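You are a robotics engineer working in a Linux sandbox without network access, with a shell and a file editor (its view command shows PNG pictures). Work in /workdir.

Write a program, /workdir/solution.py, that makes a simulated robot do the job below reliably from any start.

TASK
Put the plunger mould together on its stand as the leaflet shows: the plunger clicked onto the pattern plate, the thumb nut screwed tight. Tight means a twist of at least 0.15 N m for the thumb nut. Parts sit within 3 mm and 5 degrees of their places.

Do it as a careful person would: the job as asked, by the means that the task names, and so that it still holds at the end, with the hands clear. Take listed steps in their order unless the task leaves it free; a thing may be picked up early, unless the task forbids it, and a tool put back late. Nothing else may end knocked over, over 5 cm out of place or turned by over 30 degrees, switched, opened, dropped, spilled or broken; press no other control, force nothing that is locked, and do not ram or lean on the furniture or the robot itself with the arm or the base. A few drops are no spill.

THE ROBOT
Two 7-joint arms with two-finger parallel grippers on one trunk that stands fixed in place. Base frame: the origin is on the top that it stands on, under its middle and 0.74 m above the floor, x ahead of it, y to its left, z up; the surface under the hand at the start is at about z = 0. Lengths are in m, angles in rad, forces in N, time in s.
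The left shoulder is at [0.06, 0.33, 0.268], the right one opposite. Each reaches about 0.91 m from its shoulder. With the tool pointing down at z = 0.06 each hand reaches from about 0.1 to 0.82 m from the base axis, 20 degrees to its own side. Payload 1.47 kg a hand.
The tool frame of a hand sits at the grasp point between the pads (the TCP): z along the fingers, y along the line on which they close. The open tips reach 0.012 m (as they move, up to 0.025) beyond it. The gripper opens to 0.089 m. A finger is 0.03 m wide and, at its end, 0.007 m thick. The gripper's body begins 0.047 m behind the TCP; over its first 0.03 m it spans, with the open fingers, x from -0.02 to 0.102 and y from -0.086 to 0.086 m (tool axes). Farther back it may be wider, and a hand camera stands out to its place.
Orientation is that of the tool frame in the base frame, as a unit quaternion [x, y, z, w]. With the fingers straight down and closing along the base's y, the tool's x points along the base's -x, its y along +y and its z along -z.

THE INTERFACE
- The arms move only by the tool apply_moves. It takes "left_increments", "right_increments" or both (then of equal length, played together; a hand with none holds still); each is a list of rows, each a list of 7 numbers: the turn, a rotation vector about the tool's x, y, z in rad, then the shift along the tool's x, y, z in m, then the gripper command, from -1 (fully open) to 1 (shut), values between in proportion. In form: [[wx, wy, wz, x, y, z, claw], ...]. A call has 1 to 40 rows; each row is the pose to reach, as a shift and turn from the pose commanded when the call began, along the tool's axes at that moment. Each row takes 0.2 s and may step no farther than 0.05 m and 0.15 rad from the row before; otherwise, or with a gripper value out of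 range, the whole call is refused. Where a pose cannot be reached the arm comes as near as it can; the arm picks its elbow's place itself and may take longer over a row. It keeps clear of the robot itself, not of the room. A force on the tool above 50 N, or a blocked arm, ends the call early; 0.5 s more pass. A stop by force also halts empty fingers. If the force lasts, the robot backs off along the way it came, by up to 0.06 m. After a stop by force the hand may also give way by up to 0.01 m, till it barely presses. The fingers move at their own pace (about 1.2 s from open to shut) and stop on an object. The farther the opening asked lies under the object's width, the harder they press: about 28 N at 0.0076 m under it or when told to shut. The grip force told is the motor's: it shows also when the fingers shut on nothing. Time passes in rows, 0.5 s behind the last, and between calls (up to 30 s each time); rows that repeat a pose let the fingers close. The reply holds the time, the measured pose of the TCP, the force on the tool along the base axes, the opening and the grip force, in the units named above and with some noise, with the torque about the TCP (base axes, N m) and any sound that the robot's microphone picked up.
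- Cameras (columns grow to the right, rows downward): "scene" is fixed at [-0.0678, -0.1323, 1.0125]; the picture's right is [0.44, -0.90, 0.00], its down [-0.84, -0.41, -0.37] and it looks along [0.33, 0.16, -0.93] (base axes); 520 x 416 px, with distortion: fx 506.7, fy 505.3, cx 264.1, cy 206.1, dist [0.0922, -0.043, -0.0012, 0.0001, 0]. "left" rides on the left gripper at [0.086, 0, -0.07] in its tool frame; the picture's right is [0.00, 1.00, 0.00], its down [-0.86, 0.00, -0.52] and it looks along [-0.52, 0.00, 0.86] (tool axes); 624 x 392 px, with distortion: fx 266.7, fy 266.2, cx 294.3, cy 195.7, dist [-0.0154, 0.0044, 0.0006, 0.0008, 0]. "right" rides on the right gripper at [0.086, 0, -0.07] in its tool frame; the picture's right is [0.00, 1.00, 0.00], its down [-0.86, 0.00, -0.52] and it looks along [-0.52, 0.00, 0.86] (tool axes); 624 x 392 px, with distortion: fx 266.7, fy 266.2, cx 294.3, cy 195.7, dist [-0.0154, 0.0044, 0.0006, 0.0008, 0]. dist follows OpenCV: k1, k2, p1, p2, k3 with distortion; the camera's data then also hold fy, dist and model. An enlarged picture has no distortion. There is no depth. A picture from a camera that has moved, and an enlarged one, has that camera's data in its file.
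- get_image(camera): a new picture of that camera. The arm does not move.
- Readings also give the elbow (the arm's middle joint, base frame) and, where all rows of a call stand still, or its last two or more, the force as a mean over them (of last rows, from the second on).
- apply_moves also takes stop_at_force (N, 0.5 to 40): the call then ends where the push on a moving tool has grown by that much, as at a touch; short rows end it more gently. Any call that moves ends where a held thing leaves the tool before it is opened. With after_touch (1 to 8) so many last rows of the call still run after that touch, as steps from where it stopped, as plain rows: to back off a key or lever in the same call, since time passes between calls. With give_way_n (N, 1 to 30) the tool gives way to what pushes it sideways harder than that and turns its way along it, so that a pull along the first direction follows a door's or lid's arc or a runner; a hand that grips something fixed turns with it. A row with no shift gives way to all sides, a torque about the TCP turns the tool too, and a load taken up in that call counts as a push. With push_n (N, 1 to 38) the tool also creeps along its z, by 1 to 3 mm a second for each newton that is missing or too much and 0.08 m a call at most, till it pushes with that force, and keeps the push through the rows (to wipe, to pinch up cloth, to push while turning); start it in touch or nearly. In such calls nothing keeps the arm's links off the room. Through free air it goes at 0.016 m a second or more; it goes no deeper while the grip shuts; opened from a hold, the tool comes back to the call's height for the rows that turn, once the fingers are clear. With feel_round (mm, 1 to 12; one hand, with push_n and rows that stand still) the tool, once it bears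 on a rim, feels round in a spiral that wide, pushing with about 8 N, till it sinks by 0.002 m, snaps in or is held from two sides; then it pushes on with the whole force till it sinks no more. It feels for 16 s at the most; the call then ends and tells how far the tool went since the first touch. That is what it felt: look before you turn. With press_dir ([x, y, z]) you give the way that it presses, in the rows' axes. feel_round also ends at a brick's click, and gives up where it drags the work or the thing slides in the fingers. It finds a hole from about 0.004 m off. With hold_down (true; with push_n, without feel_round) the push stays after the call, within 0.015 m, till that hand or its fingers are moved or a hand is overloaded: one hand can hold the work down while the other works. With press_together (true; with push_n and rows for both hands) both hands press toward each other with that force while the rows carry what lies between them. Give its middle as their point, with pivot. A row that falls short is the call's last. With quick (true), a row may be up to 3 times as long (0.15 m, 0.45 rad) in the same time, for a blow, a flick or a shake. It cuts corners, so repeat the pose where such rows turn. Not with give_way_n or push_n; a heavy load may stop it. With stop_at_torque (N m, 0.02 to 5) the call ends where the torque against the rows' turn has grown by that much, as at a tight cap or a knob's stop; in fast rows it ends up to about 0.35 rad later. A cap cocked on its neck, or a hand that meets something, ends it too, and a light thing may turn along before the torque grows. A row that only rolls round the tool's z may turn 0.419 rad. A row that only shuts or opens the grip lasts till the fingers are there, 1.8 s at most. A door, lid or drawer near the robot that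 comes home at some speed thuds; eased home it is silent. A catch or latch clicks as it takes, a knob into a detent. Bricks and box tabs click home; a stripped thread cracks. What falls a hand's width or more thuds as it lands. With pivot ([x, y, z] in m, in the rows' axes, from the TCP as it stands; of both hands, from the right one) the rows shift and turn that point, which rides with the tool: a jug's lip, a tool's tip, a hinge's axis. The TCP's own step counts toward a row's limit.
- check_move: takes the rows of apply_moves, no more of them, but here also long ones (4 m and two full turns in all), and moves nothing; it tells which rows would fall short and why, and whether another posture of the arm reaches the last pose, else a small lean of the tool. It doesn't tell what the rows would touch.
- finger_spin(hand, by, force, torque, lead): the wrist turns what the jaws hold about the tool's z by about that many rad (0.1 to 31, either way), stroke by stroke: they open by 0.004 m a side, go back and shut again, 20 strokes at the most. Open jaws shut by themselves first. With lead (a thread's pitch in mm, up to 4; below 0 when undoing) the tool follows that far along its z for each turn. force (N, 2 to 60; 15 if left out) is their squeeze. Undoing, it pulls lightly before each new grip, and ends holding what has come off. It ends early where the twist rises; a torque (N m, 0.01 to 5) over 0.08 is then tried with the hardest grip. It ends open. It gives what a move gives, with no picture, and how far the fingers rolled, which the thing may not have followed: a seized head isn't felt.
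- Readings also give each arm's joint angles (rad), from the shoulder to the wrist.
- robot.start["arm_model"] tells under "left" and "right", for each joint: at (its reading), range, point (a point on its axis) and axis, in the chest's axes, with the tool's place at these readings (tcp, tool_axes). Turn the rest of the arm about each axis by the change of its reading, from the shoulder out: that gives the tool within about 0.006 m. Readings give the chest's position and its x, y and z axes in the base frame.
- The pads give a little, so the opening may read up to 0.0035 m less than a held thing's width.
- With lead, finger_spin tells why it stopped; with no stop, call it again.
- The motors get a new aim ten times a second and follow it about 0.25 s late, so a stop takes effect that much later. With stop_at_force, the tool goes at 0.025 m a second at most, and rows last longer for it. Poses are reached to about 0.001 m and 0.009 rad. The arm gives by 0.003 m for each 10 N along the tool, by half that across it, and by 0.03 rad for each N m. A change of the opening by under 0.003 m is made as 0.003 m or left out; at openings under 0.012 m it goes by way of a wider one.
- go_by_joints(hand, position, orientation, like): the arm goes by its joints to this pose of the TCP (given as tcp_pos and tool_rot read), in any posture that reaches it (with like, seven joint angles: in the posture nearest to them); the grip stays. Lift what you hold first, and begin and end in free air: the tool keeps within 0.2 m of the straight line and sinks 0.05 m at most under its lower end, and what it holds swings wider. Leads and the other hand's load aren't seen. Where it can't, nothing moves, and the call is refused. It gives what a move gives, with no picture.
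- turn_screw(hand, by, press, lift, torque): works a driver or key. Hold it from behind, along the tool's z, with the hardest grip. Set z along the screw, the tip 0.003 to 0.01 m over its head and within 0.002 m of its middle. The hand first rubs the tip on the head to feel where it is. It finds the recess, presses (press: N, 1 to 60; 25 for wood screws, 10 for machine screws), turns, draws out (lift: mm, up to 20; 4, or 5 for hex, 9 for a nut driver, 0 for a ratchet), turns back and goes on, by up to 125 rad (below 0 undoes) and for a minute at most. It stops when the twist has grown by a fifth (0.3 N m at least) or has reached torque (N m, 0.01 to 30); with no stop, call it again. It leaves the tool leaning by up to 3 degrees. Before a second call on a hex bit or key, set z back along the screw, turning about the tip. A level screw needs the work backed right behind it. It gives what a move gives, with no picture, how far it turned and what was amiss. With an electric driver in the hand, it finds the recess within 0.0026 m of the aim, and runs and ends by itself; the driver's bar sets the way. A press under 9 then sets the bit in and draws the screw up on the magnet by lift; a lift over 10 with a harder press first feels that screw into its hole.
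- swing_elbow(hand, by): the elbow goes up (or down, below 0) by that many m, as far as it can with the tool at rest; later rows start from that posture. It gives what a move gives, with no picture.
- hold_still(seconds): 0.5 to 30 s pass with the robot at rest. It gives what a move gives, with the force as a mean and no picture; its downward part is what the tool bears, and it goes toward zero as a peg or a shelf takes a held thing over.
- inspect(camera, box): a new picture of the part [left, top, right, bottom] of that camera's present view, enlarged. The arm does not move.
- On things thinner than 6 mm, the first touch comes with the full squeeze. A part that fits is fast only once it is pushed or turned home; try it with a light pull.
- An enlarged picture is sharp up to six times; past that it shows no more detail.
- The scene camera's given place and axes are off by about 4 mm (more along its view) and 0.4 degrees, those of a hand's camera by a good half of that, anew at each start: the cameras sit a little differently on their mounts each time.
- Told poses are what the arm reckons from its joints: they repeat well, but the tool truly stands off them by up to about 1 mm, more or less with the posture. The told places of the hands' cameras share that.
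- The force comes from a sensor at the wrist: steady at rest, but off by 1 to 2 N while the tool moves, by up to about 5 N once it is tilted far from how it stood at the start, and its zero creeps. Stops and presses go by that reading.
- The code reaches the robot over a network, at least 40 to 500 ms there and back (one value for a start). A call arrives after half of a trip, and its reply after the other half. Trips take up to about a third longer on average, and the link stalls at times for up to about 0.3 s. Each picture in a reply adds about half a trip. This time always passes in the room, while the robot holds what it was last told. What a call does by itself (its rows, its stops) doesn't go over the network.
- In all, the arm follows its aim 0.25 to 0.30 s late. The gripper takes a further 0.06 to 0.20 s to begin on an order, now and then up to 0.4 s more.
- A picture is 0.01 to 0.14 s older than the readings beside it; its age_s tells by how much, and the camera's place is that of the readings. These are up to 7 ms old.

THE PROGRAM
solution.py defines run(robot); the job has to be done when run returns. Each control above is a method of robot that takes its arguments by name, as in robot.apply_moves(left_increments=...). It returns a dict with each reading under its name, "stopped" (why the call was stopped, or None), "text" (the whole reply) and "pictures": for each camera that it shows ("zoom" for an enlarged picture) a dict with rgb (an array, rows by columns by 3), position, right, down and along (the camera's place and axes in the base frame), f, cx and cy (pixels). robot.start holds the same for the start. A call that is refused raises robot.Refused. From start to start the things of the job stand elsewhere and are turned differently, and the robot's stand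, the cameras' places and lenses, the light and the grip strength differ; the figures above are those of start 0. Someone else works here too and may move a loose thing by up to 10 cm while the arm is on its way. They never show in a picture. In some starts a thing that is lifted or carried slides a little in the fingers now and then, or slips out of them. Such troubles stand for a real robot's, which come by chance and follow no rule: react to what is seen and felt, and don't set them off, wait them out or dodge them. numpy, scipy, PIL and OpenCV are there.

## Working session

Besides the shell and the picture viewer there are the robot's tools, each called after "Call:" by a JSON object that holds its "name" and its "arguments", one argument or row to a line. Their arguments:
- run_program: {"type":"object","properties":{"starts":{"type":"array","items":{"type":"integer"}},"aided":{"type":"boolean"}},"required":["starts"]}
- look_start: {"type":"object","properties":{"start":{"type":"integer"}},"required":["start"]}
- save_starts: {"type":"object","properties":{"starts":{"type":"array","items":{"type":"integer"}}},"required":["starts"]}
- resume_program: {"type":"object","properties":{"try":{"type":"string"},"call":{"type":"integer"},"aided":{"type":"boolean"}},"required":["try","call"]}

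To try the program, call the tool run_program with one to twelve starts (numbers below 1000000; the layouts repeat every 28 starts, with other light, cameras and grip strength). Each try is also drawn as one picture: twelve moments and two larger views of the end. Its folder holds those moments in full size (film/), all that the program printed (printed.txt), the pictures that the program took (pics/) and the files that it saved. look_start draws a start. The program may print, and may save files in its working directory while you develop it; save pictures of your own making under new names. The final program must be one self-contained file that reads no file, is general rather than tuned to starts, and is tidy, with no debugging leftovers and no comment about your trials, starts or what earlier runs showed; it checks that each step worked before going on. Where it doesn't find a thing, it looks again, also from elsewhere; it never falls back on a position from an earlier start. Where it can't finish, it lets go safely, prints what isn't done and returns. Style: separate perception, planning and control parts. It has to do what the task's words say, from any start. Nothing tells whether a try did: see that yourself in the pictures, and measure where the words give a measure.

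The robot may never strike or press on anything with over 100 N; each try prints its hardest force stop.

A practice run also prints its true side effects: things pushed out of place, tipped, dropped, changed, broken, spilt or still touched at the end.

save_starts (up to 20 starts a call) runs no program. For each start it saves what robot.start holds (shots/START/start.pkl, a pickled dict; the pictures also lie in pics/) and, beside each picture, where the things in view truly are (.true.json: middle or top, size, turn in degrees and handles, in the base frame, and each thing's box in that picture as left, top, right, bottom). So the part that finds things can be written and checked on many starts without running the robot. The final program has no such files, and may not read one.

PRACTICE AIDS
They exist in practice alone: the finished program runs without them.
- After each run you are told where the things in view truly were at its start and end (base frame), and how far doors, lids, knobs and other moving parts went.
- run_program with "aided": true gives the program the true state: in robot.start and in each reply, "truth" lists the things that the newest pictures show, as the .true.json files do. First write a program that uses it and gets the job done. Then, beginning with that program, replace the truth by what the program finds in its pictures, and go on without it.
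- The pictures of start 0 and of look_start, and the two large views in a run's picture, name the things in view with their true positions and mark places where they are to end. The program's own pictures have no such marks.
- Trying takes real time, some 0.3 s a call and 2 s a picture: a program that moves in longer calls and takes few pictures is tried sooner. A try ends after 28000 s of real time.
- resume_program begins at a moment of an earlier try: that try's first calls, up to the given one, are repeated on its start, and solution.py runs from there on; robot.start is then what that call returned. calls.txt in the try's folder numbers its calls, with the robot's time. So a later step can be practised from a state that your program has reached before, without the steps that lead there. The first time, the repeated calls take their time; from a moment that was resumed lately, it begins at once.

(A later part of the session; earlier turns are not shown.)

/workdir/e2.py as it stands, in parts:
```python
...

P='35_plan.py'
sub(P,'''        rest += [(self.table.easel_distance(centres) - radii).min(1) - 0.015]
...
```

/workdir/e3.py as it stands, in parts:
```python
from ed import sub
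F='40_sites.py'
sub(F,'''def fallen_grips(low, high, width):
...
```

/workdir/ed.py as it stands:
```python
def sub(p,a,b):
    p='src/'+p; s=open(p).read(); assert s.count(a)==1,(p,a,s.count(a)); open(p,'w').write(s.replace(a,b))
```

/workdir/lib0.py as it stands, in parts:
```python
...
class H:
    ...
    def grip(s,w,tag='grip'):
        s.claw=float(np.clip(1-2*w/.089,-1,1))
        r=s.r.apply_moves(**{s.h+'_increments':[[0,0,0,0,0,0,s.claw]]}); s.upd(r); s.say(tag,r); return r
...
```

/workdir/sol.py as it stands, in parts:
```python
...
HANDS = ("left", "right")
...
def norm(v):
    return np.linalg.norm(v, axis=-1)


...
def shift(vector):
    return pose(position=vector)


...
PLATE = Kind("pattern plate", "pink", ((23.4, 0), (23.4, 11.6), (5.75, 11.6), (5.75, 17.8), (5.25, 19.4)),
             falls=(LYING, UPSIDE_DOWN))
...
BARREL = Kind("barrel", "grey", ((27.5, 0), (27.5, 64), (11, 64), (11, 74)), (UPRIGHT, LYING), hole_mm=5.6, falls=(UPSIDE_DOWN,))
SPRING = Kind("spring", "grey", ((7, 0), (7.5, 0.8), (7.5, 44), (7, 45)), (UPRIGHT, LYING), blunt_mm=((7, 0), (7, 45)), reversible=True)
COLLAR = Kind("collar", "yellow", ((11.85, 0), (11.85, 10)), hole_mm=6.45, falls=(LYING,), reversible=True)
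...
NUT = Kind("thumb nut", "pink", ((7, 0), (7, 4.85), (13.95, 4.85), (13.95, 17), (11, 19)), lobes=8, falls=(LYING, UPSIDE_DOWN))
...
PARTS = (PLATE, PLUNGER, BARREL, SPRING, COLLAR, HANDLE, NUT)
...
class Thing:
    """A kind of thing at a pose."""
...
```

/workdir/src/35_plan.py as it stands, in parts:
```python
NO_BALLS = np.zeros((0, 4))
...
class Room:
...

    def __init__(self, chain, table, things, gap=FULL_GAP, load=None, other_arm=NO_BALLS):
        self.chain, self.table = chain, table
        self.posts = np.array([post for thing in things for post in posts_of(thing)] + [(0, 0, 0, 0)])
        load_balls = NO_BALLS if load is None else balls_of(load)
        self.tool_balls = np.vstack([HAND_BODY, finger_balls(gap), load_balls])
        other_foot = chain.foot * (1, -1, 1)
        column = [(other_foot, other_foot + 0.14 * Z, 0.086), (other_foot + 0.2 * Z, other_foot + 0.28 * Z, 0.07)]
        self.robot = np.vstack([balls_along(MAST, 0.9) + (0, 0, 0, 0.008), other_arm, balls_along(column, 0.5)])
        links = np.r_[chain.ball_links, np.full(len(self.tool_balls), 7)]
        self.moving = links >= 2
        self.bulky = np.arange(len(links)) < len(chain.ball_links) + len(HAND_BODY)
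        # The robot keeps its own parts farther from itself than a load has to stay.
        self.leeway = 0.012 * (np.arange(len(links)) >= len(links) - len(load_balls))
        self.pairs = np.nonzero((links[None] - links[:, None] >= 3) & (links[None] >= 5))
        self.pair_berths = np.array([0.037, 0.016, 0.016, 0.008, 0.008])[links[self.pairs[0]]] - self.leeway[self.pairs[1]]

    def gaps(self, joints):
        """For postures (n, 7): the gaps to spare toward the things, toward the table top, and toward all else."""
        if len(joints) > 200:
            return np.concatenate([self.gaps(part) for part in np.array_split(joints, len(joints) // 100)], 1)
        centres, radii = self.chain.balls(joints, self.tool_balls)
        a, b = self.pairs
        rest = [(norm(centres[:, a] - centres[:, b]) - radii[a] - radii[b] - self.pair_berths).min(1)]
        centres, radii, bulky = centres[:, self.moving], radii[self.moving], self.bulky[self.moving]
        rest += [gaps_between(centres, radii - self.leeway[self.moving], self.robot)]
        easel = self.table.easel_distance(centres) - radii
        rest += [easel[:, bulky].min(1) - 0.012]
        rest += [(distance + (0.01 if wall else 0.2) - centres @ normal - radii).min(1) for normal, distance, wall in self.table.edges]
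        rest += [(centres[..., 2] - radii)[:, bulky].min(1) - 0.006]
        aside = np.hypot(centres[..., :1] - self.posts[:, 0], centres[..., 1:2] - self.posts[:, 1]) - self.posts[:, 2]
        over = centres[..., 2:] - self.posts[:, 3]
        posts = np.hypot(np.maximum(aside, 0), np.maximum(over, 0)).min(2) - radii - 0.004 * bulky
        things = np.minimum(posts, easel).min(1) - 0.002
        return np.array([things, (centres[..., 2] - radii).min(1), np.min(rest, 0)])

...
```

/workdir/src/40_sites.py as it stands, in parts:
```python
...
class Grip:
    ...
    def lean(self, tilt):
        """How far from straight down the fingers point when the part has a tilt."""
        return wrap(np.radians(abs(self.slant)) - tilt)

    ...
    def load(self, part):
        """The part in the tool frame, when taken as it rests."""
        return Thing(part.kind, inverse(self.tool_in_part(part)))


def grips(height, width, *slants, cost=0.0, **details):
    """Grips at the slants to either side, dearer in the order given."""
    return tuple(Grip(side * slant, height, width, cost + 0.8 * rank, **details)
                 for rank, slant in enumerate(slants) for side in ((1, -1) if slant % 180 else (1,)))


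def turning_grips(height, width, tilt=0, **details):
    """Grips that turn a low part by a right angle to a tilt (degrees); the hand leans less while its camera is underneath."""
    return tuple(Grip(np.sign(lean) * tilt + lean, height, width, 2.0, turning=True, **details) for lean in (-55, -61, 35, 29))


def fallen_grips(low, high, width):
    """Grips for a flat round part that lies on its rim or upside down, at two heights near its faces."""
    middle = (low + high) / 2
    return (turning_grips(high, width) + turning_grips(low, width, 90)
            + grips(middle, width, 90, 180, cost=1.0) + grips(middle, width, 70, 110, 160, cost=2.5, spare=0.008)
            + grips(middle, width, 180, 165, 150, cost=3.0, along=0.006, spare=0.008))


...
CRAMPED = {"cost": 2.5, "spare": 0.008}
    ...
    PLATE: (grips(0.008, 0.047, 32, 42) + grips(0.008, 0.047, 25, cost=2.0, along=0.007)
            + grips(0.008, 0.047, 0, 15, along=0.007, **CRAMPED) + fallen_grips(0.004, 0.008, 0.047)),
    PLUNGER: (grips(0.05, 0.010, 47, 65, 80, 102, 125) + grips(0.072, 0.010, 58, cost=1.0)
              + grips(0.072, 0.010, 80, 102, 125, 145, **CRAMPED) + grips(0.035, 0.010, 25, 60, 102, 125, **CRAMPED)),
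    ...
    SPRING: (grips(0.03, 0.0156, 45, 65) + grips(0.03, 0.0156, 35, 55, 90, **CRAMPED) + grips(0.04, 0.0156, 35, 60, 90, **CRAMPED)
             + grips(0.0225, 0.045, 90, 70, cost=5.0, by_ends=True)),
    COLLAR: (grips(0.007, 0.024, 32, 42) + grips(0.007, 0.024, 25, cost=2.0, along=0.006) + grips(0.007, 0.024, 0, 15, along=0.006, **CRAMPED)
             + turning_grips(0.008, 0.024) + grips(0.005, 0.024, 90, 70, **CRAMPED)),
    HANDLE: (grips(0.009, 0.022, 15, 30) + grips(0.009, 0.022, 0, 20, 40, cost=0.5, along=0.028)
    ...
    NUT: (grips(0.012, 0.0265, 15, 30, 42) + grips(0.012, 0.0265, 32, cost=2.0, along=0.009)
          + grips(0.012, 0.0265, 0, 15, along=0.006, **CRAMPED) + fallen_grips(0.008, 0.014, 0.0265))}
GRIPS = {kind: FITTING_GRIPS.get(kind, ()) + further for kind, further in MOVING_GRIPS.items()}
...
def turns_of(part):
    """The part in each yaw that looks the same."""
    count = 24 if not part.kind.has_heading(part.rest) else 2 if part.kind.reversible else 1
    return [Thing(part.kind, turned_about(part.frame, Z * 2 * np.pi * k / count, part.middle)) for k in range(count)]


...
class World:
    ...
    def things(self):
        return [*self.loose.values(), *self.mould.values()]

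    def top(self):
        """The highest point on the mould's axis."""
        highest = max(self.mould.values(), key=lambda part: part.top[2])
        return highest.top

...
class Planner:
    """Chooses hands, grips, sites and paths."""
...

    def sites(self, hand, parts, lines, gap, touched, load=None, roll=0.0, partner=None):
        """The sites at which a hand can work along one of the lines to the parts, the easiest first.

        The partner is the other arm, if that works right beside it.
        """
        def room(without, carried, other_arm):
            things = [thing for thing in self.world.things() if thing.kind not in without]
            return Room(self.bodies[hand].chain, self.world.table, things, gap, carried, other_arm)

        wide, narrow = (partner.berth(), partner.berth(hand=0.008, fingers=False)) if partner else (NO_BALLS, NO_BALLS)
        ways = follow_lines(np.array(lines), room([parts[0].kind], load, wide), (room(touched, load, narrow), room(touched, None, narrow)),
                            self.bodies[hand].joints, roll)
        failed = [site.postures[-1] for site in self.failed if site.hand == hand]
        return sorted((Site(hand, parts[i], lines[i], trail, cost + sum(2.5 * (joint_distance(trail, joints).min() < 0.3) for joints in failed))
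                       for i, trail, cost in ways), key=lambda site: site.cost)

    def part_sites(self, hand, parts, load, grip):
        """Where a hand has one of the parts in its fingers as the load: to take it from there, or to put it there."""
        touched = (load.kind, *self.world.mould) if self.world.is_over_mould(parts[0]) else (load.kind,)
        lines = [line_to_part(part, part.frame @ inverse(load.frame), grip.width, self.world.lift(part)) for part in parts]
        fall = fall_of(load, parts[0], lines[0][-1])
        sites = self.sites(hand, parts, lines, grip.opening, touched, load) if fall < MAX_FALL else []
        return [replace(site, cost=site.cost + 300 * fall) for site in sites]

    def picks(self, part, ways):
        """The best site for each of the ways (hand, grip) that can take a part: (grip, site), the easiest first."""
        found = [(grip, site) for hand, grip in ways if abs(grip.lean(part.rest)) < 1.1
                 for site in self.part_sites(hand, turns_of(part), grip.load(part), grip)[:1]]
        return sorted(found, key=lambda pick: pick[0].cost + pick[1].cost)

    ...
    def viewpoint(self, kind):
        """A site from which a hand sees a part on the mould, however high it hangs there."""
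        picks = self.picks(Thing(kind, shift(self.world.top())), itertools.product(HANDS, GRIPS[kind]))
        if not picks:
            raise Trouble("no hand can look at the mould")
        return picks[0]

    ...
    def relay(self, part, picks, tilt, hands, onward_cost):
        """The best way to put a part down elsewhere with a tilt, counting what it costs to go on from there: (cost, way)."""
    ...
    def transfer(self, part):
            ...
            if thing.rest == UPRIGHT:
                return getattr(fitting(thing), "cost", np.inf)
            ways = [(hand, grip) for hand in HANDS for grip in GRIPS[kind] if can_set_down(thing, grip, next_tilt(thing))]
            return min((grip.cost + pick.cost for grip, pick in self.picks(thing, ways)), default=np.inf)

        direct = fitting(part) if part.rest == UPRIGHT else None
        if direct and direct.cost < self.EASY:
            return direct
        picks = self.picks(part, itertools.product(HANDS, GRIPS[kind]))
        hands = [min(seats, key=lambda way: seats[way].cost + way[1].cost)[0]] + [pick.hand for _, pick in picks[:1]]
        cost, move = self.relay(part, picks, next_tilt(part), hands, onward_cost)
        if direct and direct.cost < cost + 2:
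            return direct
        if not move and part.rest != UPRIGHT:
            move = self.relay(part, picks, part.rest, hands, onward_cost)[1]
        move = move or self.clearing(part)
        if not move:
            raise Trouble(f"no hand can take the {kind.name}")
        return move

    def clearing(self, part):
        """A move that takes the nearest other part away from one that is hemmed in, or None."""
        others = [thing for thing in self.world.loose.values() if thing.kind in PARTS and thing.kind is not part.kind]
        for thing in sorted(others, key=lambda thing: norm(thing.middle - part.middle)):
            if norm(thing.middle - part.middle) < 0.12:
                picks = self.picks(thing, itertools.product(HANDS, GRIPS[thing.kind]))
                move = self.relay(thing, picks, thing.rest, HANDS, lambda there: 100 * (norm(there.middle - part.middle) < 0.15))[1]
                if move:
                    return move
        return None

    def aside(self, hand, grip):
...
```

```bash
cd /workdir && export OMP_NUM_THREADS=1 OPENBLAS_NUM_THREADS=1 && cat > e4.py <<'EOF'
from ed import sub
F='40_sites.py'
sub(F,'''def fallen_grips(low, high, width):
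    """Grips for a flat round part that lies on its rim or upside down, at two heights near its faces."""
    middle = (low + high) / 2
    return (turning_grips(high, width) + turning_grips(low, width, 90)
''','''def end_grips(kind):
    """Grips by the two ends of a round part that lies on its side."""
    return grips(kind.height / 2, kind.height, 90, 70, 110, cost=4.0, by_ends=True, spare=0.012)


def fallen_grips(kind, low, high, width):
    """Grips for a flat round part that lies on its rim or upside down, at two heights near its faces."""
    middle = (low + high) / 2
    return (turning_grips(high, width) + turning_grips(low, width, 90) + end_grips(kind)
''')
sub(F,"fallen_grips(0.004,","fallen_grips(PLATE, 0.004,")
sub(F,"fallen_grips(0.008,","fallen_grips(NUT, 0.008,")
sub(F,'''**CRAMPED)
             + grips(0.037, 0.074, 90, 70, 110, cost=4.0, by_ends=True)),''','''**CRAMPED) + end_grips(BARREL)),''')
sub(F,'''+ grips(0.0225, 0.045, 90, 70, cost=5.0, by_ends=True)),''','''+ end_grips(SPRING)),''')
sub(F,"grips(0.005, 0.024, 90, 70, **CRAMPED)),","grips(0.005, 0.024, 90, 70, **CRAMPED) + end_grips(COLLAR)),")
sub(F,"touched, load=None, roll=0.0, partner=None):","touched, load=None, roll=0.0, partner=None, squeeze=0.0):")
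sub(F,'''        The partner is the other arm, if that works right beside it.
''','''        The partner is the other arm, if that works right beside it. A squeeze narrows the berth given to the things.
''')
sub(F,"things, gap, carried, other_arm)","things, gap, carried, other_arm, squeeze)")
sub(F,"def part_sites(self, hand, parts, load, grip):","def part_sites(self, hand, parts, load, grip, squeeze=0.0):")
sub(F,"grip.opening, touched, load) if fall","grip.opening, touched, load, squeeze=squeeze) if fall")
sub(F,'''    def picks(self, part, ways):
        """The best site for each of the ways (hand, grip) that can take a part: (grip, site), the easiest first."""
        found = [(grip, site) for hand, grip in ways if abs(grip.lean(part.rest)) < 1.1
                 for site in self.part_sites(hand, turns_of(part), grip.load(part), grip)[:1]]
''','''    def picks(self, part, ways=None, squeeze=0.0):
        """The best site for each way (hand, grip), or each given one, that can take a part: (grip, site), the easiest first."""
        ways = itertools.product(HANDS, GRIPS[part.kind]) if ways is None else ways
        found = [(grip, site) for hand, grip in ways if abs(grip.lean(part.rest)) < 1.1
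                 for site in self.part_sites(hand, turns_of(part), grip.load(part), grip, squeeze)[:1]]
''')
sub(F,"self.picks(Thing(kind, shift(self.world.top())), itertools.product(HANDS, GRIPS[kind]))","self.picks(Thing(kind, shift(self.world.top())))")
sub(F,'''        picks = self.picks(part, itertools.product(HANDS, GRIPS[kind]))
        hands''','''        picks = self.picks(part)
        clearing = None if picks else self.clearing(part)
        if clearing:
            return clearing
        picks = picks or self.picks(part, squeeze=0.005) or self.picks(part, squeeze=0.01)
        hands''')
sub(F,'''        move = move or self.clearing(part)
''','')
sub(F,'''        others = [thing for thing in self.world.loose.values() if thing.kind in PARTS and thing.kind is not part.kind]
        for thing in sorted(others, key=lambda thing: norm(thing.middle - part.middle)):
            if norm(thing.middle - part.middle) < 0.12:
                picks = self.picks(thing, itertools.product(HANDS, GRIPS[thing.kind]))
                move = self.relay(thing, picks, thing.rest, HANDS, lambda there: 100 * (norm(there.middle - part.middle) < 0.15))[1]
                if move:
                    return move
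        return None
''','''        near = [thing for thing in self.world.loose.values() if thing.kind in PARTS and 0 < norm(thing.middle - part.middle) < 0.12]
        rest = {kind: thing for kind, thing in self.world.loose.items() if thing not in near}
        if near and Planner(self.bodies, replace(self.world, loose=rest)).picks(part):
            for thing in sorted(near, key=lambda thing: norm(thing.middle - part.middle)):
                _, move = self.relay(thing, self.picks(thing), thing.rest, HANDS,
                                     lambda there: 0 if norm(there.middle - part.middle) > 0.13 else np.inf)
                if move:
                    return move
        return None
''')
F='35_plan.py'
sub(F,"other_arm=NO_BALLS):\n        self.chain, self.table = chain, table","other_arm=NO_BALLS, squeeze=0.0):\n        self.chain, self.table, self.berth = chain, table, 0.002 - squeeze")
sub(F,"np.minimum(posts, easel).min(1) - 0.002","np.minimum(posts, easel).min(1) - self.berth")
EOF
python e4.py && python build.py && (python t_mc.py "[4,5,25,28,30,35,49,69]" > o1.txt 2>&1 & python t_mc.py "[81,84,87,89,103,107,109,110]" > o2.txt 2>&1; wait); cat o1.txt o2.txt | cut -c1-170; cat src/27_measure.py; sed -n 150,345p src/20_see.py
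```

```text
4 L4 handle 90 [base] !!no hand can take the handle 2s
5 L5 collar 90 [] L70e(1,0) L29t(2,4) L0(0,0) 14s
25 L25 spring 0 [peg block] L-15(3,1) R0(0,0) 18s
28 L0 collar 90 [peg block] R-61t(4,6) L0(0,0) 17s
30 L2 plate 0 [base] !!no hand can take the pattern plate 12s
35 L7 plate 90 [peg block] R-61t(3,3) L0(0,0) 19s
49 L21 plate 90 [base] !!no hand can take the pattern plate 3s
69 L13 plate 90 [stand] R90(3,0) R-55t(3,2) R0(0,0) 19s
81 L25 plate 90 [] R90e(3,0) R-61t(1,2) R0(0,0) 14s
84 L0 collar 90 [peg block] R-61t(4,6) L0(0,0) 13s
87 L3 collar 90 [easel] L-70e(4,0) L29t(2,4) R0(1,0) 16s
89 L5 nut 90 [stand] L-61t(3,3) L0(0,0) 5s
103 L19 spring 0 [base] !!no hand can take the spring 6s
107 L23 plate 90 [stand] R-90e(1,0) R-61t(1,3) R0(0,0) 17s
109 L25 spring 90 [peg block] R-90(3,1) R-65(3,3) R0(0,0) 13s
110 L26 collar 90 [base] !!no hand can take the collar 3s


# Edges of an open finger in the tool frame, with y counted from its pad (mm).
FINGER_EDGES = (((15.1, 2.5, 11.2), (15.1, 6, 11.2)), ((11.1, -.12, 11.27), (-9.9, -.08, 11.27)),
                ((-12.9, -.63, 7.3), (-12.9, -.67, -15.7)), ((15.1, 7.35, 9.3), (15.1, 7.37, .3)))
GOOD_FIT = 0.5


def camera_mount(pictures, gap):
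    """Where a hand's camera truly sits, from the open fingers in pictures with different backgrounds."""
    edges = np.array(FINGER_EDGES) / 1000 + Y * gap / 2
    edges = np.r_[edges, edges * (1, -1, 1)]
    points = np.concatenate([np.linspace(a, b, 12) for a, b in edges])
    ways = np.repeat(unit(edges[:, 1] - edges[:, 0]), 12, 0)
    brightest = Picture({**pictures[0], "rgb": np.max([data["rgb"] for data in pictures], 0) + 100.0}, CAMERA)
    starts = np.arange(-0.0105, 0.011, 0.0015)[:, None] * np.r_[unit(Z * 0.012 - place_of(CAMERA)), 0, 0, 0]
    motion, share = fit_edges(Slopes(brightest), lambda motion: (carry(motion, points), ways @ motion[:3, :3].T),
                              shift(Z * 0.012), np.array([0.004] * 3 + [0.002] * 3), 0.008, starts)
    return inverse(motion) @ CAMERA if share > 0.7 else CAMERA


def steps(axis, values):
    """Starts for a fit that differ in one of its six figures."""
    return np.outer(values, np.eye(6)[axis])


def measure_resting(picture, part, blockers):
    """A part on the table, or None if it is not about there."""
    turns = part.kind.has_heading(part.rest)
    starts = steps(5, (0, -0.08, 0.08, -0.16, 0.16) if turns else (0, -0.2, 0.2, 0.4) if part.kind.lobes else (0,))
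    doubts = (0.01, 0.01, 0.0005, 0.003, 0.003, 0.2 if turns or part.kind.lobes else 0)
    motion, share = measure(picture, [part], blockers, shift(part.middle), doubts, 0.013, starts)
    return part.moved(motion) if share > GOOD_FIT else None


def measure_fallen(picture, balance, part, blockers):
    """A part that rests about there in any of its ways, or None."""
    kind, best_merit, best = part.kind, 0.0, None
    for tilt in kind.tilts + kind.falls:
        heading_doubt = 0.2 if kind.has_heading(tilt) or kind.lobes else 0
        span = (np.pi if kind.reversible else 2 * np.pi) if kind.has_heading(tilt) else 2 * np.pi / (kind.lobes or np.inf)
        for first in np.arange(0, span + 1e-6 * (span == 0), np.pi / 2):
            guess = Thing(kind, kind.resting(part.middle, first, tilt))
            motion, share = measure(picture, [guess], blockers, shift(guess.middle), (0.01, 0.01, 0.0005, 0.003, 0.003, heading_doubt),
                                    0.015, steps(5, np.arange(0, min(span, np.pi / 2) + 0.01, 0.1 if kind.height > 0.05 or kind.sides else 0.2)))
            merit = share + 0.5 * colour_match(picture, balance, guess.moved(motion))
            if share > GOOD_FIT and merit > best_merit:
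                best_merit, best = merit, guess.moved(motion)
    return best


def measure_held(picture, part, tool, gap, blockers):
    """A part between the pads, where it may have slid or swung; or None."""
    pads = tool @ shift(Z * (finger_reach(gap) - 0.01))
    starts = np.r_[steps(4, (0, -0.1, 0.1, -0.2, 0.2)), steps(2, (0.004, 0.008))]
    doubts = (0.004, 0.0005, 0.004, 0.004, 0.03, 0.004)
    motion, share = measure(picture, [part], blockers + finger_blocks(tool, gap), pads, doubts, 0.008, starts)
    return part.moved(motion) if share > GOOD_FIT else None


def measure_mould(picture, parts, blockers, reach):
    """How far parts of the mould stand aside of where they were thought to be, or None."""
    top = max((part.top for part in parts), key=lambda point: point[2])
    motion, share = measure(picture, parts, blockers, shift(top), (0.01, 0.01, 0.0005, 0.003, 0.003, 0), reach)
    return (carry(motion, [top])[0] - top) * (1, 1, 0) if share > GOOD_FIT else None


def measure_height(picture, part, blockers, rise, any_yaw=False):
    """A part on the mould's axis at the height at which it sits, up to rise over the given one; or None."""
    doubts = (0.0007, 0.0007, 0.01, 0.01, 0.01, 0.1 if part.kind.sides or part.kind.lobes else 0)
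    yaws = np.arange(0, np.pi, 0.09) if any_yaw and part.kind.sides else (0,)
    starts = np.reshape(steps(2, np.arange(0, rise + 0.001, 0.003))[:, None] + steps(5, yaws), (-1, 6))
    motion, share = measure(picture, [part], blockers, shift(part.middle), doubts, 0.002, starts)
    return part.moved(motion) if share > GOOD_FIT else None


def measure_hanging(picture, part, blockers):
    """A part that hangs on the mould, or None if it is not about there."""
    doubts = (0.001, 0.001, 0.003, 0.02, 0.02, 0.1 if part.kind.sides else 0)
    motion, share = measure(picture, [part], blockers, shift(part.middle), doubts, 0.004)
    return part.moved(motion) if share > GOOD_FIT else None


def measure_yaw(picture, part, blockers, period):
    """A bar or the square shank as it is turned about the mould's axis, or None."""
    motion, share = measure(picture, [part], blockers, shift(part.middle), (0.001, 0.001, 0.0005, 0.003, 0.003, 0.2), 0.001,
                            steps(5, np.linspace(-period / 2, period / 2, round(period / 0.09), endpoint=False)))
    return part.moved(motion) if share > GOOD_FIT else None
@dataclass(frozen=True)
class Table:
    """The table's edges (outward normal, distance, whether a wall stands there) and the leaflet's easel."""
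    edges: tuple
    easel: np.ndarray

    def beyond(self, points):
        """How far points lie beyond the nearest edge; below zero on the table."""
        return np.max([points @ normal - distance for normal, distance, _ in self.edges], 0)

    def has_room_for(self, point):
        return self.beyond(point) < 0 and self.easel_distance(point) > 0.002

    def easel_corners(self, above=0.0):
        """The corners of the easel, or of its part above a height."""
        profile = np.vstack([EASEL[0] + (EASEL[1] - EASEL[0]) * above / EASEL[1, 1], EASEL[1:]])
        return carry(self.easel, [(back, side * EASEL_WIDTH / 2, height) for back, height in profile for side in (-1, 1)])

    def easel_distance(self, points):
        local = (points - place_of(self.easel)) @ self.easel[:3, :3]
        normals = unit(np.diff(EASEL, axis=0)[:, ::-1] * (-1, 1))
        outside = np.max(local[..., ::2] @ normals.T - np.sum(EASEL[:-1] * normals, 1), -1)
        beside = np.abs(local[..., 1]) - EASEL_WIDTH / 2
        return np.where((outside > 0) & (beside > 0), np.hypot(outside, beside), np.maximum(outside, beside))


def find_table(views):
    """The table's rectangle, which of its edges have a wall, and the easel on it."""
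    x, y = np.meshgrid(np.arange(-0.8, 1.3, CELL), np.arange(-1.2, 1.2, CELL))
    ground = np.stack([x, y, 0 * x], -1)
    top = np.any([view.shows("table", ground) for view in views], 0)
    solid = cv2.morphologyEx(top.view(np.uint8), cv2.MORPH_OPEN, np.ones((7, 7), np.uint8))
    count, labels, stats, _ = cv2.connectedComponentsWithStats(solid)
    if count < 2:
        raise Trouble("the table is not in view")
    cells = ground[labels == 1 + np.argmax(stats[1:, cv2.CC_STAT_AREA])]
    angle = np.radians(cv2.minAreaRect(cells[:, :2].astype(np.float32))[2])
    edges = []
    for quarter in range(4):
        normal, along = heading(angle + quarter * np.pi / 2), heading(angle + (quarter + 1) * np.pi / 2)
        distance = np.quantile(cells @ normal, 0.998)
        strip = (np.linspace((cells @ along).min(), (cells @ along).max(), 80)[:, None, None] * along
                 + (distance + np.linspace(0.03, 0.15, 8))[:, None] * normal)
        open_room = sum(view.shows(name, strip).sum() for view in views for name in ("floor", "green"))
        wall = sum(view.shows("grey", strip).sum() for view in views)
        edges.append((normal, distance, open_room < 0.2 * wall + 20))
    off_table = Table(tuple(edges), None).beyond(ground) > 0
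    return Table(tuple(edges), find_easel(views, ground[::2, ::2], top[::2, ::2], off_table[::2, ::2]))


def find_easel(views, ground, top, off_table):
    """The easel's pose: in the middle of its front edge, with x toward its back."""
    half = EASEL_WIDTH / 2
    offsets = ground[:51, :51] - ground[25, 25]
    guesses = []
    for yaw in np.radians(np.arange(0, 360, 5)):
        back, side = offsets @ heading(yaw), np.abs(offsets @ heading(yaw + np.pi / 2))
        under, before = [(side < half) & (back > low) & (back < high) for low, high in ((0, 0.1), (-0.03, 0))]
        score = (cv2.filter2D((~top & ~off_table).astype(np.float32), -1, under / under.sum())
                 + cv2.filter2D(top.astype(np.float32), -1, before / before.sum()))
        guesses.append((score.max(), *ground[np.unravel_index(score.argmax(), score.shape)][:2], yaw))

    face = lambda side, share: (share * EASEL[1, 0], side, share * EASEL[1, 1])
    rim = [(side * half, share, side, 0) for side in (-1, 1) for share in np.linspace(0.03, 0.6, 12)]
    rim += [(side, 0, 0, -1) for side in np.linspace(-half, half, 16)]
    inner = np.array([face(s - step * ds, share - 3.4 * step * dh) for s, share, ds, dh in rim for step in (.003, .009, .02, .04)])
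    outer = np.array([np.add(face(s, share), (step * dh, step * ds, 0)) for s, share, ds, dh in rim for step in (.003, .009, .02, .04)])

    def fit(guess):
        frame = shift([*guess[:2], 0]) @ turn(Z * guess[2])
        seen = sum(view.shows("table", carry(frame, np.stack([outer, inner]))).sum(1) for view in views)
        return seen[0] - 2.0 * seen[1], frame

    best = max((np.array(guess[1:]) for guess in sorted(guesses)[-6:]), key=lambda guess: fit(guess)[0])
    for step in (0.03, 0.02, 0.02, 0.01, 0.01, 0.005, 0.005, 0.002):
        near = [best + step * (a * heading(best[2]) / 2 + b * heading(best[2] + np.pi / 2) + 3 * c * Z)
                for a, b, c in itertools.product((0, -1, 1), repeat=3)]
        best = max(near, key=lambda guess: fit(guess)[0])
    return fit(best)[1]


class Search:
    """Looks for things in views by laying their outlines over the patches of their colour."""

    def __init__(self, views, table, falls):
        """With falls, things are also looked for in the ways that they rest in only after a fall."""
        self.views, self.table, self.falls = views, table, falls
        self.blind, self.off_table, self.easel = [], [], []
        for view in views:
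            self.blind.append(view.hidden | view.covered_by([table.easel_corners(above=0.04 * falls)], 4))
            self.easel.append(view.covered_by([table.easel_corners()], 3))
            columns, rows = np.meshgrid(np.arange(view.picture.width), np.arange(view.picture.height))
            rays = np.dstack([(np.dstack([columns, rows]) - view.picture.centre) / view.picture.focal, 1 + 0 * rows]) @ view.picture.axes
            ground = view.picture.position - rays * view.picture.position[2] / np.minimum(rays[..., 2:], -1e-3)
            self.off_table.append(table.beyond(ground) > -0.012)

    def explain(self, things):
        """Leave out of further searches what these things cover."""
        for blind, view in zip(self.blind, self.views):
            blind |= view.covered_by([piece for thing in things for piece in thing.pieces()], 1)

    def evidence(self, index, colours):
        """+1 where a view has one of the colours, -1 where it has none, 0 where it cannot tell."""
        mask = np.any([self.views[index].masks[colour] for colour in colours], 0).view(np.uint8)
        mask = cv2.morphologyEx(mask, cv2.MORPH_CLOSE, np.ones((3, 3), np.uint8))
        blind = (self.blind[index] | (self.off_table[index] & bool(colours - {"yellow", "pink"}))
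                 | (self.easel[index] & bool(colours - {"yellow", "pink", "green"})))
        return np.where(blind, 0, 2.0 * mask - 1).astype(np.float32)

    @staticmethod
    def match(picture, evidence, things, reach):
        """Slide the things' outline by up to reach (m). Gives (agreement, share in view, pixels, the things there)."""
        pieces = [piece for thing in things for piece in thing.pieces(thing.kind.coloured)]
        middle = pieces[0].mean(0)
        spot = picture.project(middle)
        if min(picture.depth(piece).min() for piece in pieces) < 0.04 or not picture.inside(spot):
            return 0.0, 0.0, 0, things
        clouds = [picture.project(piece) for piece in pieces]
        low, high = np.concatenate(clouds).min(0), np.concatenate(clouds).max(0)
        scale = max(1.0, (high - low).max() / 70)
        rim = max(2, round(0.1 * (high - low).min() / scale))
        slide = int(np.ceil(reach * picture.focal[0] / picture.depth(middle) / scale))
        origin = low / scale - rim - 1
        size = np.ceil((high - low) / scale).astype(int) + 2 * rim + 3
        inner = paint(np.zeros(size[::-1] * 3, np.uint8), [(cloud / scale - origin) * 3 + 1 for cloud in clouds])
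        inner = cv2.resize(inner.astype(np.float32), size, interpolation=cv2.INTER_AREA)
        outer = cv2.dilate(inner, np.ones((2 * rim + 1,) * 2)) - inner
        window = cv2.warpAffine(evidence, np.c_[scale * np.eye(2), (origin - slide) * scale], size + 2 * slide,
                                flags=cv2.INTER_LINEAR | cv2.WARP_INVERSE_MAP)
        weights = inner / inner.sum() - outer / outer.sum()
        _, best, _, (column, row) = cv2.minMaxLoc(cv2.matchTemplate(window, weights, cv2.TM_CCORR))
        seen = np.abs(window[row:row + size[1], column:column + size[0]]) > 0.01
        moved = picture.at_height(spot + (np.array([column, row]) - slide) * scale, middle[2]) - middle
        return (best / max(np.sum(np.abs(weights) * seen), 0.5), np.sum(inner * seen) / inner.sum(),
                inner.sum() * scale ** 2, [thing.moved(shift(moved)) for thing in things])

    def proposals(self, picture, evidence, kind, riders):
        """For each patch of the right colour and size, the best fit in each way of resting."""
        _, _, stats, centres = cv2.connectedComponentsWithStats((evidence > 0).view(np.uint8))
        for area, centre in zip(stats[1:, cv2.CC_STAT_AREA], centres[1:]):
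            for tilt in kind.tilts + kind.falls * self.falls:
                def lay(xy, yaw):
                    frame = kind.resting(xy, yaw, tilt)
                    return [Thing(kind, frame)] + [rider.moved(frame) for rider in riders]

                def fit(yaw, xy):
                    middle = np.mean([piece.mean(0) for piece in lay((0, 0), yaw)[0].pieces(kind.coloured)], 0)
                    xy = (picture.at_height(centre, middle[2]) - middle)[:2] if xy is None else xy
                    return (*self.match(picture, evidence, lay(xy, yaw), 0.3 * size), yaw)

                size = max(2 * kind.radius, kind.height, *(rider.middle[2] for rider in riders))
                spot = picture.at_height(centre, kind.height / 2)
                pixels = 2 * kind.radius * kind.height * (picture.focal[0] / norm(spot - picture.position)) ** 2
                if area < max(12, 0.1 * pixels) or self.table.beyond(spot) > 0.03:
                    continue
                turns = kind.has_heading(tilt)
                merit = lambda found: found[0] * np.sqrt(found[1])
                best = max((fit(yaw, None) for yaw in np.radians(np.arange(0, 360, 20) if turns else [0])), key=merit)
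                if best[0] > 0.25:
                    for step in (0.17, 0.08, 0.04) if turns else (0,):
                        best = max((fit(best[4] + change, best[3][0].middle) for change in {0, -step, step}), key=merit)
                    if best[0] > 0.45 and best[1] > 0.3:
                        yield best[3]

    def find(self, kind, riders=(), expected=None):
        """The thing of this kind that the views bear out best, or None. Riders sit on it, given in its frame."""
        colours = {kind.colour} | {rider.kind.colour for rider in riders}
        views = [(view.picture, self.evidence(index, colours)) for index, view in enumerate(self.views)]
        best_support, best = 0.0, None
        tried = []
        for things in (found for view in views for found in self.proposals(*view, kind, riders)):
            if any(np.allclose(things[0].frame[:3, 2:], other[:3, 2:], atol=0.003) for other in tried):
                continue
            tried.append(things[0].frame)
            fits = [self.match(*view, things, 0.008) for view in views]
            weights = [share ** 2 * min(1.0, np.sqrt(pixels) / 20) for _, share, pixels, _ in fits]
            support = sum(weight * (fit[0] - 0.55) for weight, fit in zip(weights, fits))
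            if expected is not None and norm(things[0].middle - expected.middle) < 0.015:
                support += 0.08
            if support > max(best_support, 0.04) and self.table.has_room_for(things[0].middle):
                trust = [fit[1] ** 2 * fit[2] * max(fit[0] - 0.45, 0) ** 2 for fit in fits]
                middle = np.average([fit[3][0].middle for fit in fits], 0, trust)
                best_support, best = support, things[0].moved(shift(middle - things[0].middle))
        return best


def find_things(views, table, known, riders):
    """The things by their kind, where the views show them or else as known. The riders sit on the stand, in its frame."""
    search, found = Search(views, table, falls=bool(known)), {}
    for kind in (TUB, STAND, BLOCK, PLATE, NUT, COLLAR, PLUNGER, HANDLE, BARREL, SPRING):
        if not any(rider.kind is kind for rider in riders):
            thing = search.find(kind, riders if kind is STAND else (), known.get(kind)) or known.get(kind)
            if thing:
                found[kind] = thing
                search.explain([thing] + [rider.moved(thing.frame) for rider in riders if kind is STAND])
    return found
```

```bash
cd /workdir && cat src/50_arm.py; sed -n 60,149p src/20_see.py
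```

```text
# =============================================================================
# Control: the robot's calls
# =============================================================================

GIVE = 0.0003       # how far the arm gives along the tool for each newton
SHUT = 1.0
FAST_ROLL = 0.41    # the most that a row rolls the wrist


def claw_for(gap):
    return float(max(1 - 2 * gap / FULL_GAP, -1))


class Rig:
    """The robot, with the newest readings of both arms."""

    def __init__(self, robot):
        self.robot = robot
        self.arms = {hand: Arm(self, hand, robot.start) for hand in HANDS}
        self.sounds = []

    def call(self, control, **arguments):
        try:
            reply = getattr(self.robot, control)(**arguments)
        except self.robot.Refused as refusal:
            raise Refusal(f"the robot refused a call: {refusal}") from None
        for arm in self.arms.values():
            arm.read(reply)
        self.sounds += [line for line in reply["text"].splitlines() if line.startswith("heard")]
        return reply

    def rest(self):
        """Let the arms come to rest, and take steady readings."""
        self.call("hold_still", seconds=0.5)

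    def robot_balls(self):
        """Centres and radii of balls that cover the robot in pictures."""
        arms = [replace(arm.body, load=None).balls() for arm in self.arms.values()]
        balls = np.vstack([np.vstack(arms) * (1, 1, 1, 1.1) + (0, 0, 0, 0.003), balls_along(MAST, 0.6) + (0, 0, 0, 0.005),
                           [(*arm.body.chain.foot, 0.072) for arm in self.arms.values()]])
        return balls[:, :3], balls[:, 3]


class Arm:
    """One arm with its gripper and camera."""

    def __init__(self, rig, hand, start):
        self.rig, self.hand = rig, hand
        self.body = Body(Chain(start, hand), np.zeros(7), FULL_GAP)
        self.claw, self.grip = -1.0, None
        self.lens, self.mount, self.balance = start["pictures"][hand], CAMERA, None
        self.tool = self.force = self.torque = None
        self.read(start)

    def read(self, reply):
        if f"{self.hand}_tcp_pos" in reply:
            get = lambda name: np.array(reply[f"{self.hand}_{name}"], float)
            self.tool = pose(Rotation.from_quat(get("tool_rot")).as_matrix(), get("tcp_pos"))
            self.force, self.torque = get("ft_force"), get("wrist_torque")
            self.body.joints, self.body.gap = get("joint angles"), float(get("finger_gap"))

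    @property
    def held(self):
        """The load, in the base frame."""
        return self.body.load.moved(self.tool)

    def picture(self):
        return self.rig.call("get_image", camera=self.hand)["pictures"][self.hand]

    def close_up(self, points, margin):
        """An enlarged picture of the points, with a margin (m) round them."""
        whole = Picture(self.lens, self.tool @ self.mount)
        pixels, border = whole.project(points), margin * whole.focal[0] / whole.depth(points).min()
        size = (whole.width, whole.height)
        low, high = np.clip(pixels.min(0) - border, 0, size), np.clip(pixels.max(0) + border, 0, size)
        if (high - low).min() < 12:
            raise Trouble("what was to be looked at is out of view")
        reply = self.rig.call("inspect", camera=self.hand, box=[int(edge) for edge in (*low, *high)])
        return Picture(reply["pictures"]["zoom"], self.tool @ self.mount)

    def fingers(self):
        return finger_blocks(self.tool, self.body.gap)

    def play(self, rows, **options):
        """Run rows of (turn, shift, claw); without a claw the grip stays as it is."""
        rows = [[*map(float, row), self.claw][:7] for row in rows]
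        self.claw = rows[-1][6]
        return self.checked(self.rig.call("apply_moves", **{f"{self.hand}_increments": rows}, **options), bool(options))

    def checked(self, reply, may_stop):
        load = self.body.load
        if load and (self.body.gap < 0.6 * self.grip.width or "left the tool" in (reply["stopped"] or "")):
            self.body.load = None
            raise Trouble(f"the {load.kind.name} slipped out of the fingers")
        if reply["stopped"] and not may_stop:
            raise Trouble(f"the {self.hand} arm was stopped: {reply['stopped']}")
        return reply

    def miss(self, target):
        """The turn and shift that lead to a pose, in the tool frame."""
        change = inverse(self.tool) @ target
        return np.r_[rotation_vector(change), place_of(change)]

    def rows_to(self, target, stride=0.02, twist=0.14):
        """Rows that lead straight to a pose, each by a stride (m) or twist (rad) at most."""
        change = self.miss(target)
        count = int(np.clip(np.ceil(max(norm(change[:3]) / twist, norm(change[3:]) / stride)), 1, 40))
        return np.linspace(0, change, count + 1)[1:]

    def confirm(self, target):
        left = self.miss(target)
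        if norm(left[3:]) > 0.005 or norm(left[:3]) > 0.05:
            raise Trouble(f"the {self.hand} arm falls short of a pose")

    def move(self, target):
        """Go straight to a pose through free air."""
        self.play(self.rows_to(target))
        self.confirm(target)

    def rise(self, height):
        """Go straight up, as far as the arm can."""
        self.play(self.rows_to(shift(Z * height) @ self.tool))

    def feel(self, target, force=3.0, stride=0.003):
        """Go slowly toward a pose until something is touched; tells whether it was."""
        touched = bool(self.play(self.rows_to(target, stride), stop_at_force=force)["stopped"])
        if not touched:
            self.confirm(target)
        return touched

    def roll(self, angle, twist=0.14, **options):
        """Roll about the tool's axis; tells whether that was stopped."""
        count = max(int(np.ceil(abs(angle) / twist)), 1)
        return bool(self.play(np.linspace(0, (0, 0, angle, 0, 0, 0), count + 1)[1:], **options)["stopped"])

    def regrip(self, target, gap):
        """Open, roll to a pose and shut again. Gives the torque that was read with open fingers."""
        self.open(gap)
        self.roll(self.miss(target)[2], FAST_ROLL)
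        if norm(self.miss(target)[3:]) > 0.001:
            self.move(target)
        unloaded = self.torque
        self.shut()
        return unloaded

    def press(self, force, rows=5, **options):
        """Push straight down with a force."""
        down = [float(part) for part in -Z @ self.tool[:3, :3]]
        return self.play(np.zeros((rows, 6)), push_n=force, press_dir=down, **options)

    def ease(self, unloaded):
        """Take a downward push off, till the force reads as it did in free air."""
        for _ in range(3):
            push = (self.force - unloaded)[2]
            if push < 2.0:
                return
            self.play(self.rows_to(shift(Z * GIVE * push) @ self.tool))

    def follow(self, postures):
        """Go by the joints through postures, in short legs."""
        chain = self.body.chain
        for start, end in itertools.pairwise(postures):
            legs = int(np.ceil(np.max(np.abs(end - start) / (0.7, 0.7, 0.7, 0.7, 0.7, 0.7, 1.6)) + 1e-6))
            for joints in np.linspace(start, end, legs + 1)[1:]:
                tool = chain.tool(joints)
                self.checked(self.rig.call("go_by_joints", hand=self.hand, position=place_of(tool).tolist(), like=joints.tolist(),
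                                           orientation=Rotation.from_matrix(tool[:3, :3]).as_quat().tolist()), False)

    def open(self, gap):
        self.body.load = None
        self.claw = claw_for(gap)
        if abs(self.body.gap - gap) > 0.002:
            self.play(np.zeros((1, 6)))

    def shut(self):
        self.claw = SHUT
        self.play(np.zeros((1, 6)))
def paint(mask, clouds, origin=0):
    """Fill the convex hull of each cloud of pixels."""
    for cloud in clouds:
        corners = np.round(np.clip(cloud - origin, -5000, 5000) * 16).astype(np.int32)
        cv2.fillConvexPoly(mask, cv2.convexHull(corners), 1, shift=4)
    return mask


def ball_clouds(picture, centres, radii):
    """The outlines of balls in a picture."""
    sight = unit(centres - picture.position)
    ahead = (sight @ picture.axes[2] > 0.3) & (picture.depth(centres) > 1.2 * radii)
    across = unit(np.cross(sight, picture.axes[1]))
    rim = circle(1, 0, 12)[:, :2] @ np.stack([across, np.cross(sight, across)], 1)
    return picture.project((centres[:, None] + radii[:, None, None] * rim)[ahead])


def table_colour(picture):
    """The commonest (chroma, chroma, log brightness) of a picture on the table ahead of the robot."""
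    x, y = np.meshgrid(np.arange(0.1, 0.45, CELL), np.arange(-0.3, 0.4, CELL))
    colour = sample(picture.log_colour(1.5), picture.project(np.stack([x, y, 0 * x], -1)), np.nan).reshape(-1, 3)
    colour = colour[np.isfinite(colour).all(1) & (colour[:, 1] > 3.6)]
    return np.c_[colour[:, 0] - colour[:, 1], colour[:, 2] - colour[:, 1], colour[:, 1]]


def white_balance(pictures):
    """The table's colour as one camera sees it: the yellower of the two commonest hues, the other being grey."""
    colours = np.concatenate([table_colour(picture) for picture in pictures])
    guesses = colours[::max(1, len(colours) // 300)]
    near = norm(colours[None, ::5, :2] - guesses[:, None, :2]) < 0.05
    greyer = norm(colours[None, ::5, :2] - guesses[:, None, :2] - CHROMA["neutral"][:2]) < 0.05
    best = guesses[np.argmax(near.sum(1) + np.minimum(greyer.sum(1), 20 * near.sum(1)))]
    return np.median(colours[norm(colours[:, :2] - best[:2]) < 0.06], 0)


def colour_masks(picture, balance):
    """The pixels of each colour."""
    colour = picture.log_colour(0.7)
    chroma = colour[..., ::2] - colour[..., 1:2] - balance[:2]
    light = colour[..., 1] - balance[2]
    masks = {}
    for name, (a, b, stray) in CHROMA.items():
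        share = chroma @ np.array([a, b]) / (a * a + b * b)
        masks[name] = (share > (0.38 if name == "neutral" else 0.5)) & (share < 2.3) & (norm(chroma - share[..., None] * (a, b)) < stray)
    masks["table"] = (norm(chroma) < 0.09) & (light > -1.0)
    masks["floor"] = (chroma @ unit(np.array(CHROMA["neutral"][:2])) > 0.42) & (chroma[..., 0] < -0.2) & (light > -1.0)
    dark = (light < -0.55) & (chroma[..., 1] > 0.08) & ~masks["pink"] & ~masks["green"]
    masks["dark or wood"] = dark | masks["wood"]
    masks["grey"] = masks["neutral"] & (light > -0.8)
    return masks


def colour_share(picture, balance, part):
    """How much of a part's outline in a picture has the part's colour."""
    outline = paint(np.zeros(picture.rgb.shape[:2], np.uint8), [picture.project(piece) for piece in part.pieces(part.kind.coloured)]) > 0
    return np.sum(colour_masks(picture, balance)[part.kind.colour] & outline) / max(outline.sum(), 1)


def colour_match(picture, balance, part):
    """How well a part's outline and the patch of its colour cover each other, from 0 to 1."""
    outline = paint(np.zeros(picture.rgb.shape[:2], np.uint8), [picture.project(piece) for piece in part.pieces(part.kind.coloured)]) > 0
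    patch = colour_masks(picture, balance)[part.kind.colour]
    return np.sum(patch & outline) / max(np.sum(patch | outline), 1)


def has_colour(picture, balance, part):
    """Whether a picture has a part's colour where that would be. Grey tells nothing."""
    return part.kind.colour == "grey" or colour_share(picture, balance, part) > 0.25


class View:
    """A hand camera's whole picture, sorted into colours, with the robot left out."""

    def __init__(self, picture, balance, robot_balls):
        self.picture = picture
        self.hidden = paint(np.zeros(picture.rgb.shape[:2], np.uint8), ball_clouds(picture, *robot_balls)) > 0
        self.hidden[-picture.height // 10:] = True
        self.masks = {name: mask & ~self.hidden for name, mask in colour_masks(picture, balance).items()}

    def shows(self, name, points):
        """Whether the picture has a colour where the points (rows, columns, 3) would be."""
        return sample(self.masks[name].view(np.uint8), self.picture.project(points)) > 0

    def covered_by(self, clouds, border):
        """The pixels that convex bodies cover, and a border round them."""
        pixels = [self.picture.project(cloud) for cloud in clouds if self.picture.depth(cloud).max() > 0.02]
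        mask = paint(np.zeros(self.hidden.shape, np.uint8), pixels)
        return cv2.dilate(mask, np.ones((2 * border + 1,) * 2, np.uint8)) > 0
```

```bash
cd /workdir && grep -h -B1 -i "TROUBLE.*slip\|TROUBLE.*left the\|TROUBLE.*lost" runs/03*/log.txt | cut -c1-200 | head -20; cat build.py; cat rec.py; ls runs | tail -5
```

```text
[52 99] r go_by 0  p [ 414.4 -354.2  229.2] F [-0.5  0.  -0.8] T [-4. -2.  3.] g 20.8 dq 0.02 heard: thud stopped (right hand): the held thing left the tool; the commanded pose is now the measured one
[52 99] TROUBLE the pattern plate slipped out of the fingers
--
[387 929] r apply 2  p [ 404.5 -378.7   86.4] F [-0.5 -0.2  0. ] T [ 3. -5.  0.] g 0.0 stopped in row 1 (right hand): the held thing left the tool; the commanded pose is now the measured one
[387 929] TROUBLE the pattern plate slipped out of the fingers
--
[467 1128] r go_by 0  p [ 401.4 -379.5  169.8] F [-0.4 -0.4  0. ] T [ 5. -4. -1.] g 14.5 dq 0.01 heard: thud stopped (right hand): the held thing left the tool; the commanded pose is now the measured 
[467 1128] TROUBLE the pattern plate slipped out of the fingers
--
[123 212] l apply 3  p [ 301.5 -159.9  132.3] F [0.6 0.  0.2] T [1. 5. 3.] g 43.5 stopped in row 3 (left hand): the held thing left the tool; the commanded pose is now the measured one
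[123 212] TROUBLE the barrel slipped out of the fingers
--
[239 402] l apply 2  p [352.6 -33.1  66.4] F [-0.2 -0.2  0. ] T [ 3. -4. -2.] g 0.0 stopped in row 2 (left hand): the held thing left the tool; the commanded pose is now the measured one
[239 402] TROUBLE the thumb nut slipped out of the fingers
--
[126 234] l apply 3  p [365.2 286.6 104.6] F [-0.1 -0.6 -1.3] T [ 7. 10. -4.] g 18.7 stopped in row 1 (left hand): the held thing left the tool; the commanded pose is now the measured one
[126 234] TROUBLE the barrel slipped out of the fingers
--
[54 103] l apply 5  p [289.  345.2  88.4] F [-0.7  1.9  2.2] T [  5. -22.  23.] g 0.0 stopped in row 5 (left hand): the held thing left the tool; the commanded pose is now the measured one
[54 103] TROUBLE the plunger slipped out of the fingers
import glob,sys
src=''.join(open(f).read() for f in sorted(glob.glob('/workdir/src/*.py')))
open('/workdir/sol.py','w').write(src.rstrip('\n')+'\n')
if len(sys.argv)>1:
    extra=''.join(open(f).read() for f in sys.argv[1:] if f!='final')
    open('/workdir/solution.py','w').write(src.rstrip('\n')+'\n'+('\n\n'+extra if extra else ''))
from dev import *
import sol,glob
KN={k.name:k for k in list(NAMES)+[SHANK]}; KN['finger']=finger_blocks(np.eye(4),.05)[0].kind
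def th(p): return Thing(KN[p[0]],p[1])
def load(d):
    out=[]
    for r in pickle.load(open(d+'/rec.pkl','rb')):
        p=Picture({'rgb':cv2.imdecode(r['rgb'],1),'f':r['focal'][0],'cx':r['centre'][0],'cy':r['centre'][1]},pose(r['axes'].T,r['position']))
        r['pic']=p; r['parts']=[th(x) for x in r['parts']]; r['args']=[[th(t) for t in x] if isinstance(x,list) else x for x in r['args']]; r['dir']=d; out.append(r)
    return out
LAST={}
_m=sol.measure
def m(*a):
    r=_m(*a); LAST.update(motion=r[0],share=r[1],things=a[1],blockers=a[2]); return r
sol.measure=m
def redo(r): return getattr(sol,r['fn'])(r['pic'],r['parts'] if r['islist'] else r['parts'][0],*r['args'])
def show(r,k=.62):
    redo(r); im=drawfit(r['pic'],[t.moved(LAST['motion']) for t in LAST['things']],LAST['blockers'],k=k)
    cv2.putText(im,f"{r['dir'][5:]} {r['n']} {r['fn'][8:]} {LAST['share']:.2f}",(3,12),0,.45,(255,255,0),1); return im
if __name__=='__main__':
    R=[r for d in sys.argv[3].split(',') for dd in sorted(glob.glob('runs/'+d)) for r in load(dd)]
    for f in sys.argv[4:]: R=[r for r in R if any(x in f"{r['fn']} {r['parts'][-1].kind.name} #{r['n']}#" for x in f.split('|'))]
    grid([show(r,float(sys.argv[2])) for r in R[:24]],int(sys.argv[1]))
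039_start64
039_start66
039_start67
039_start68
039_start69
```

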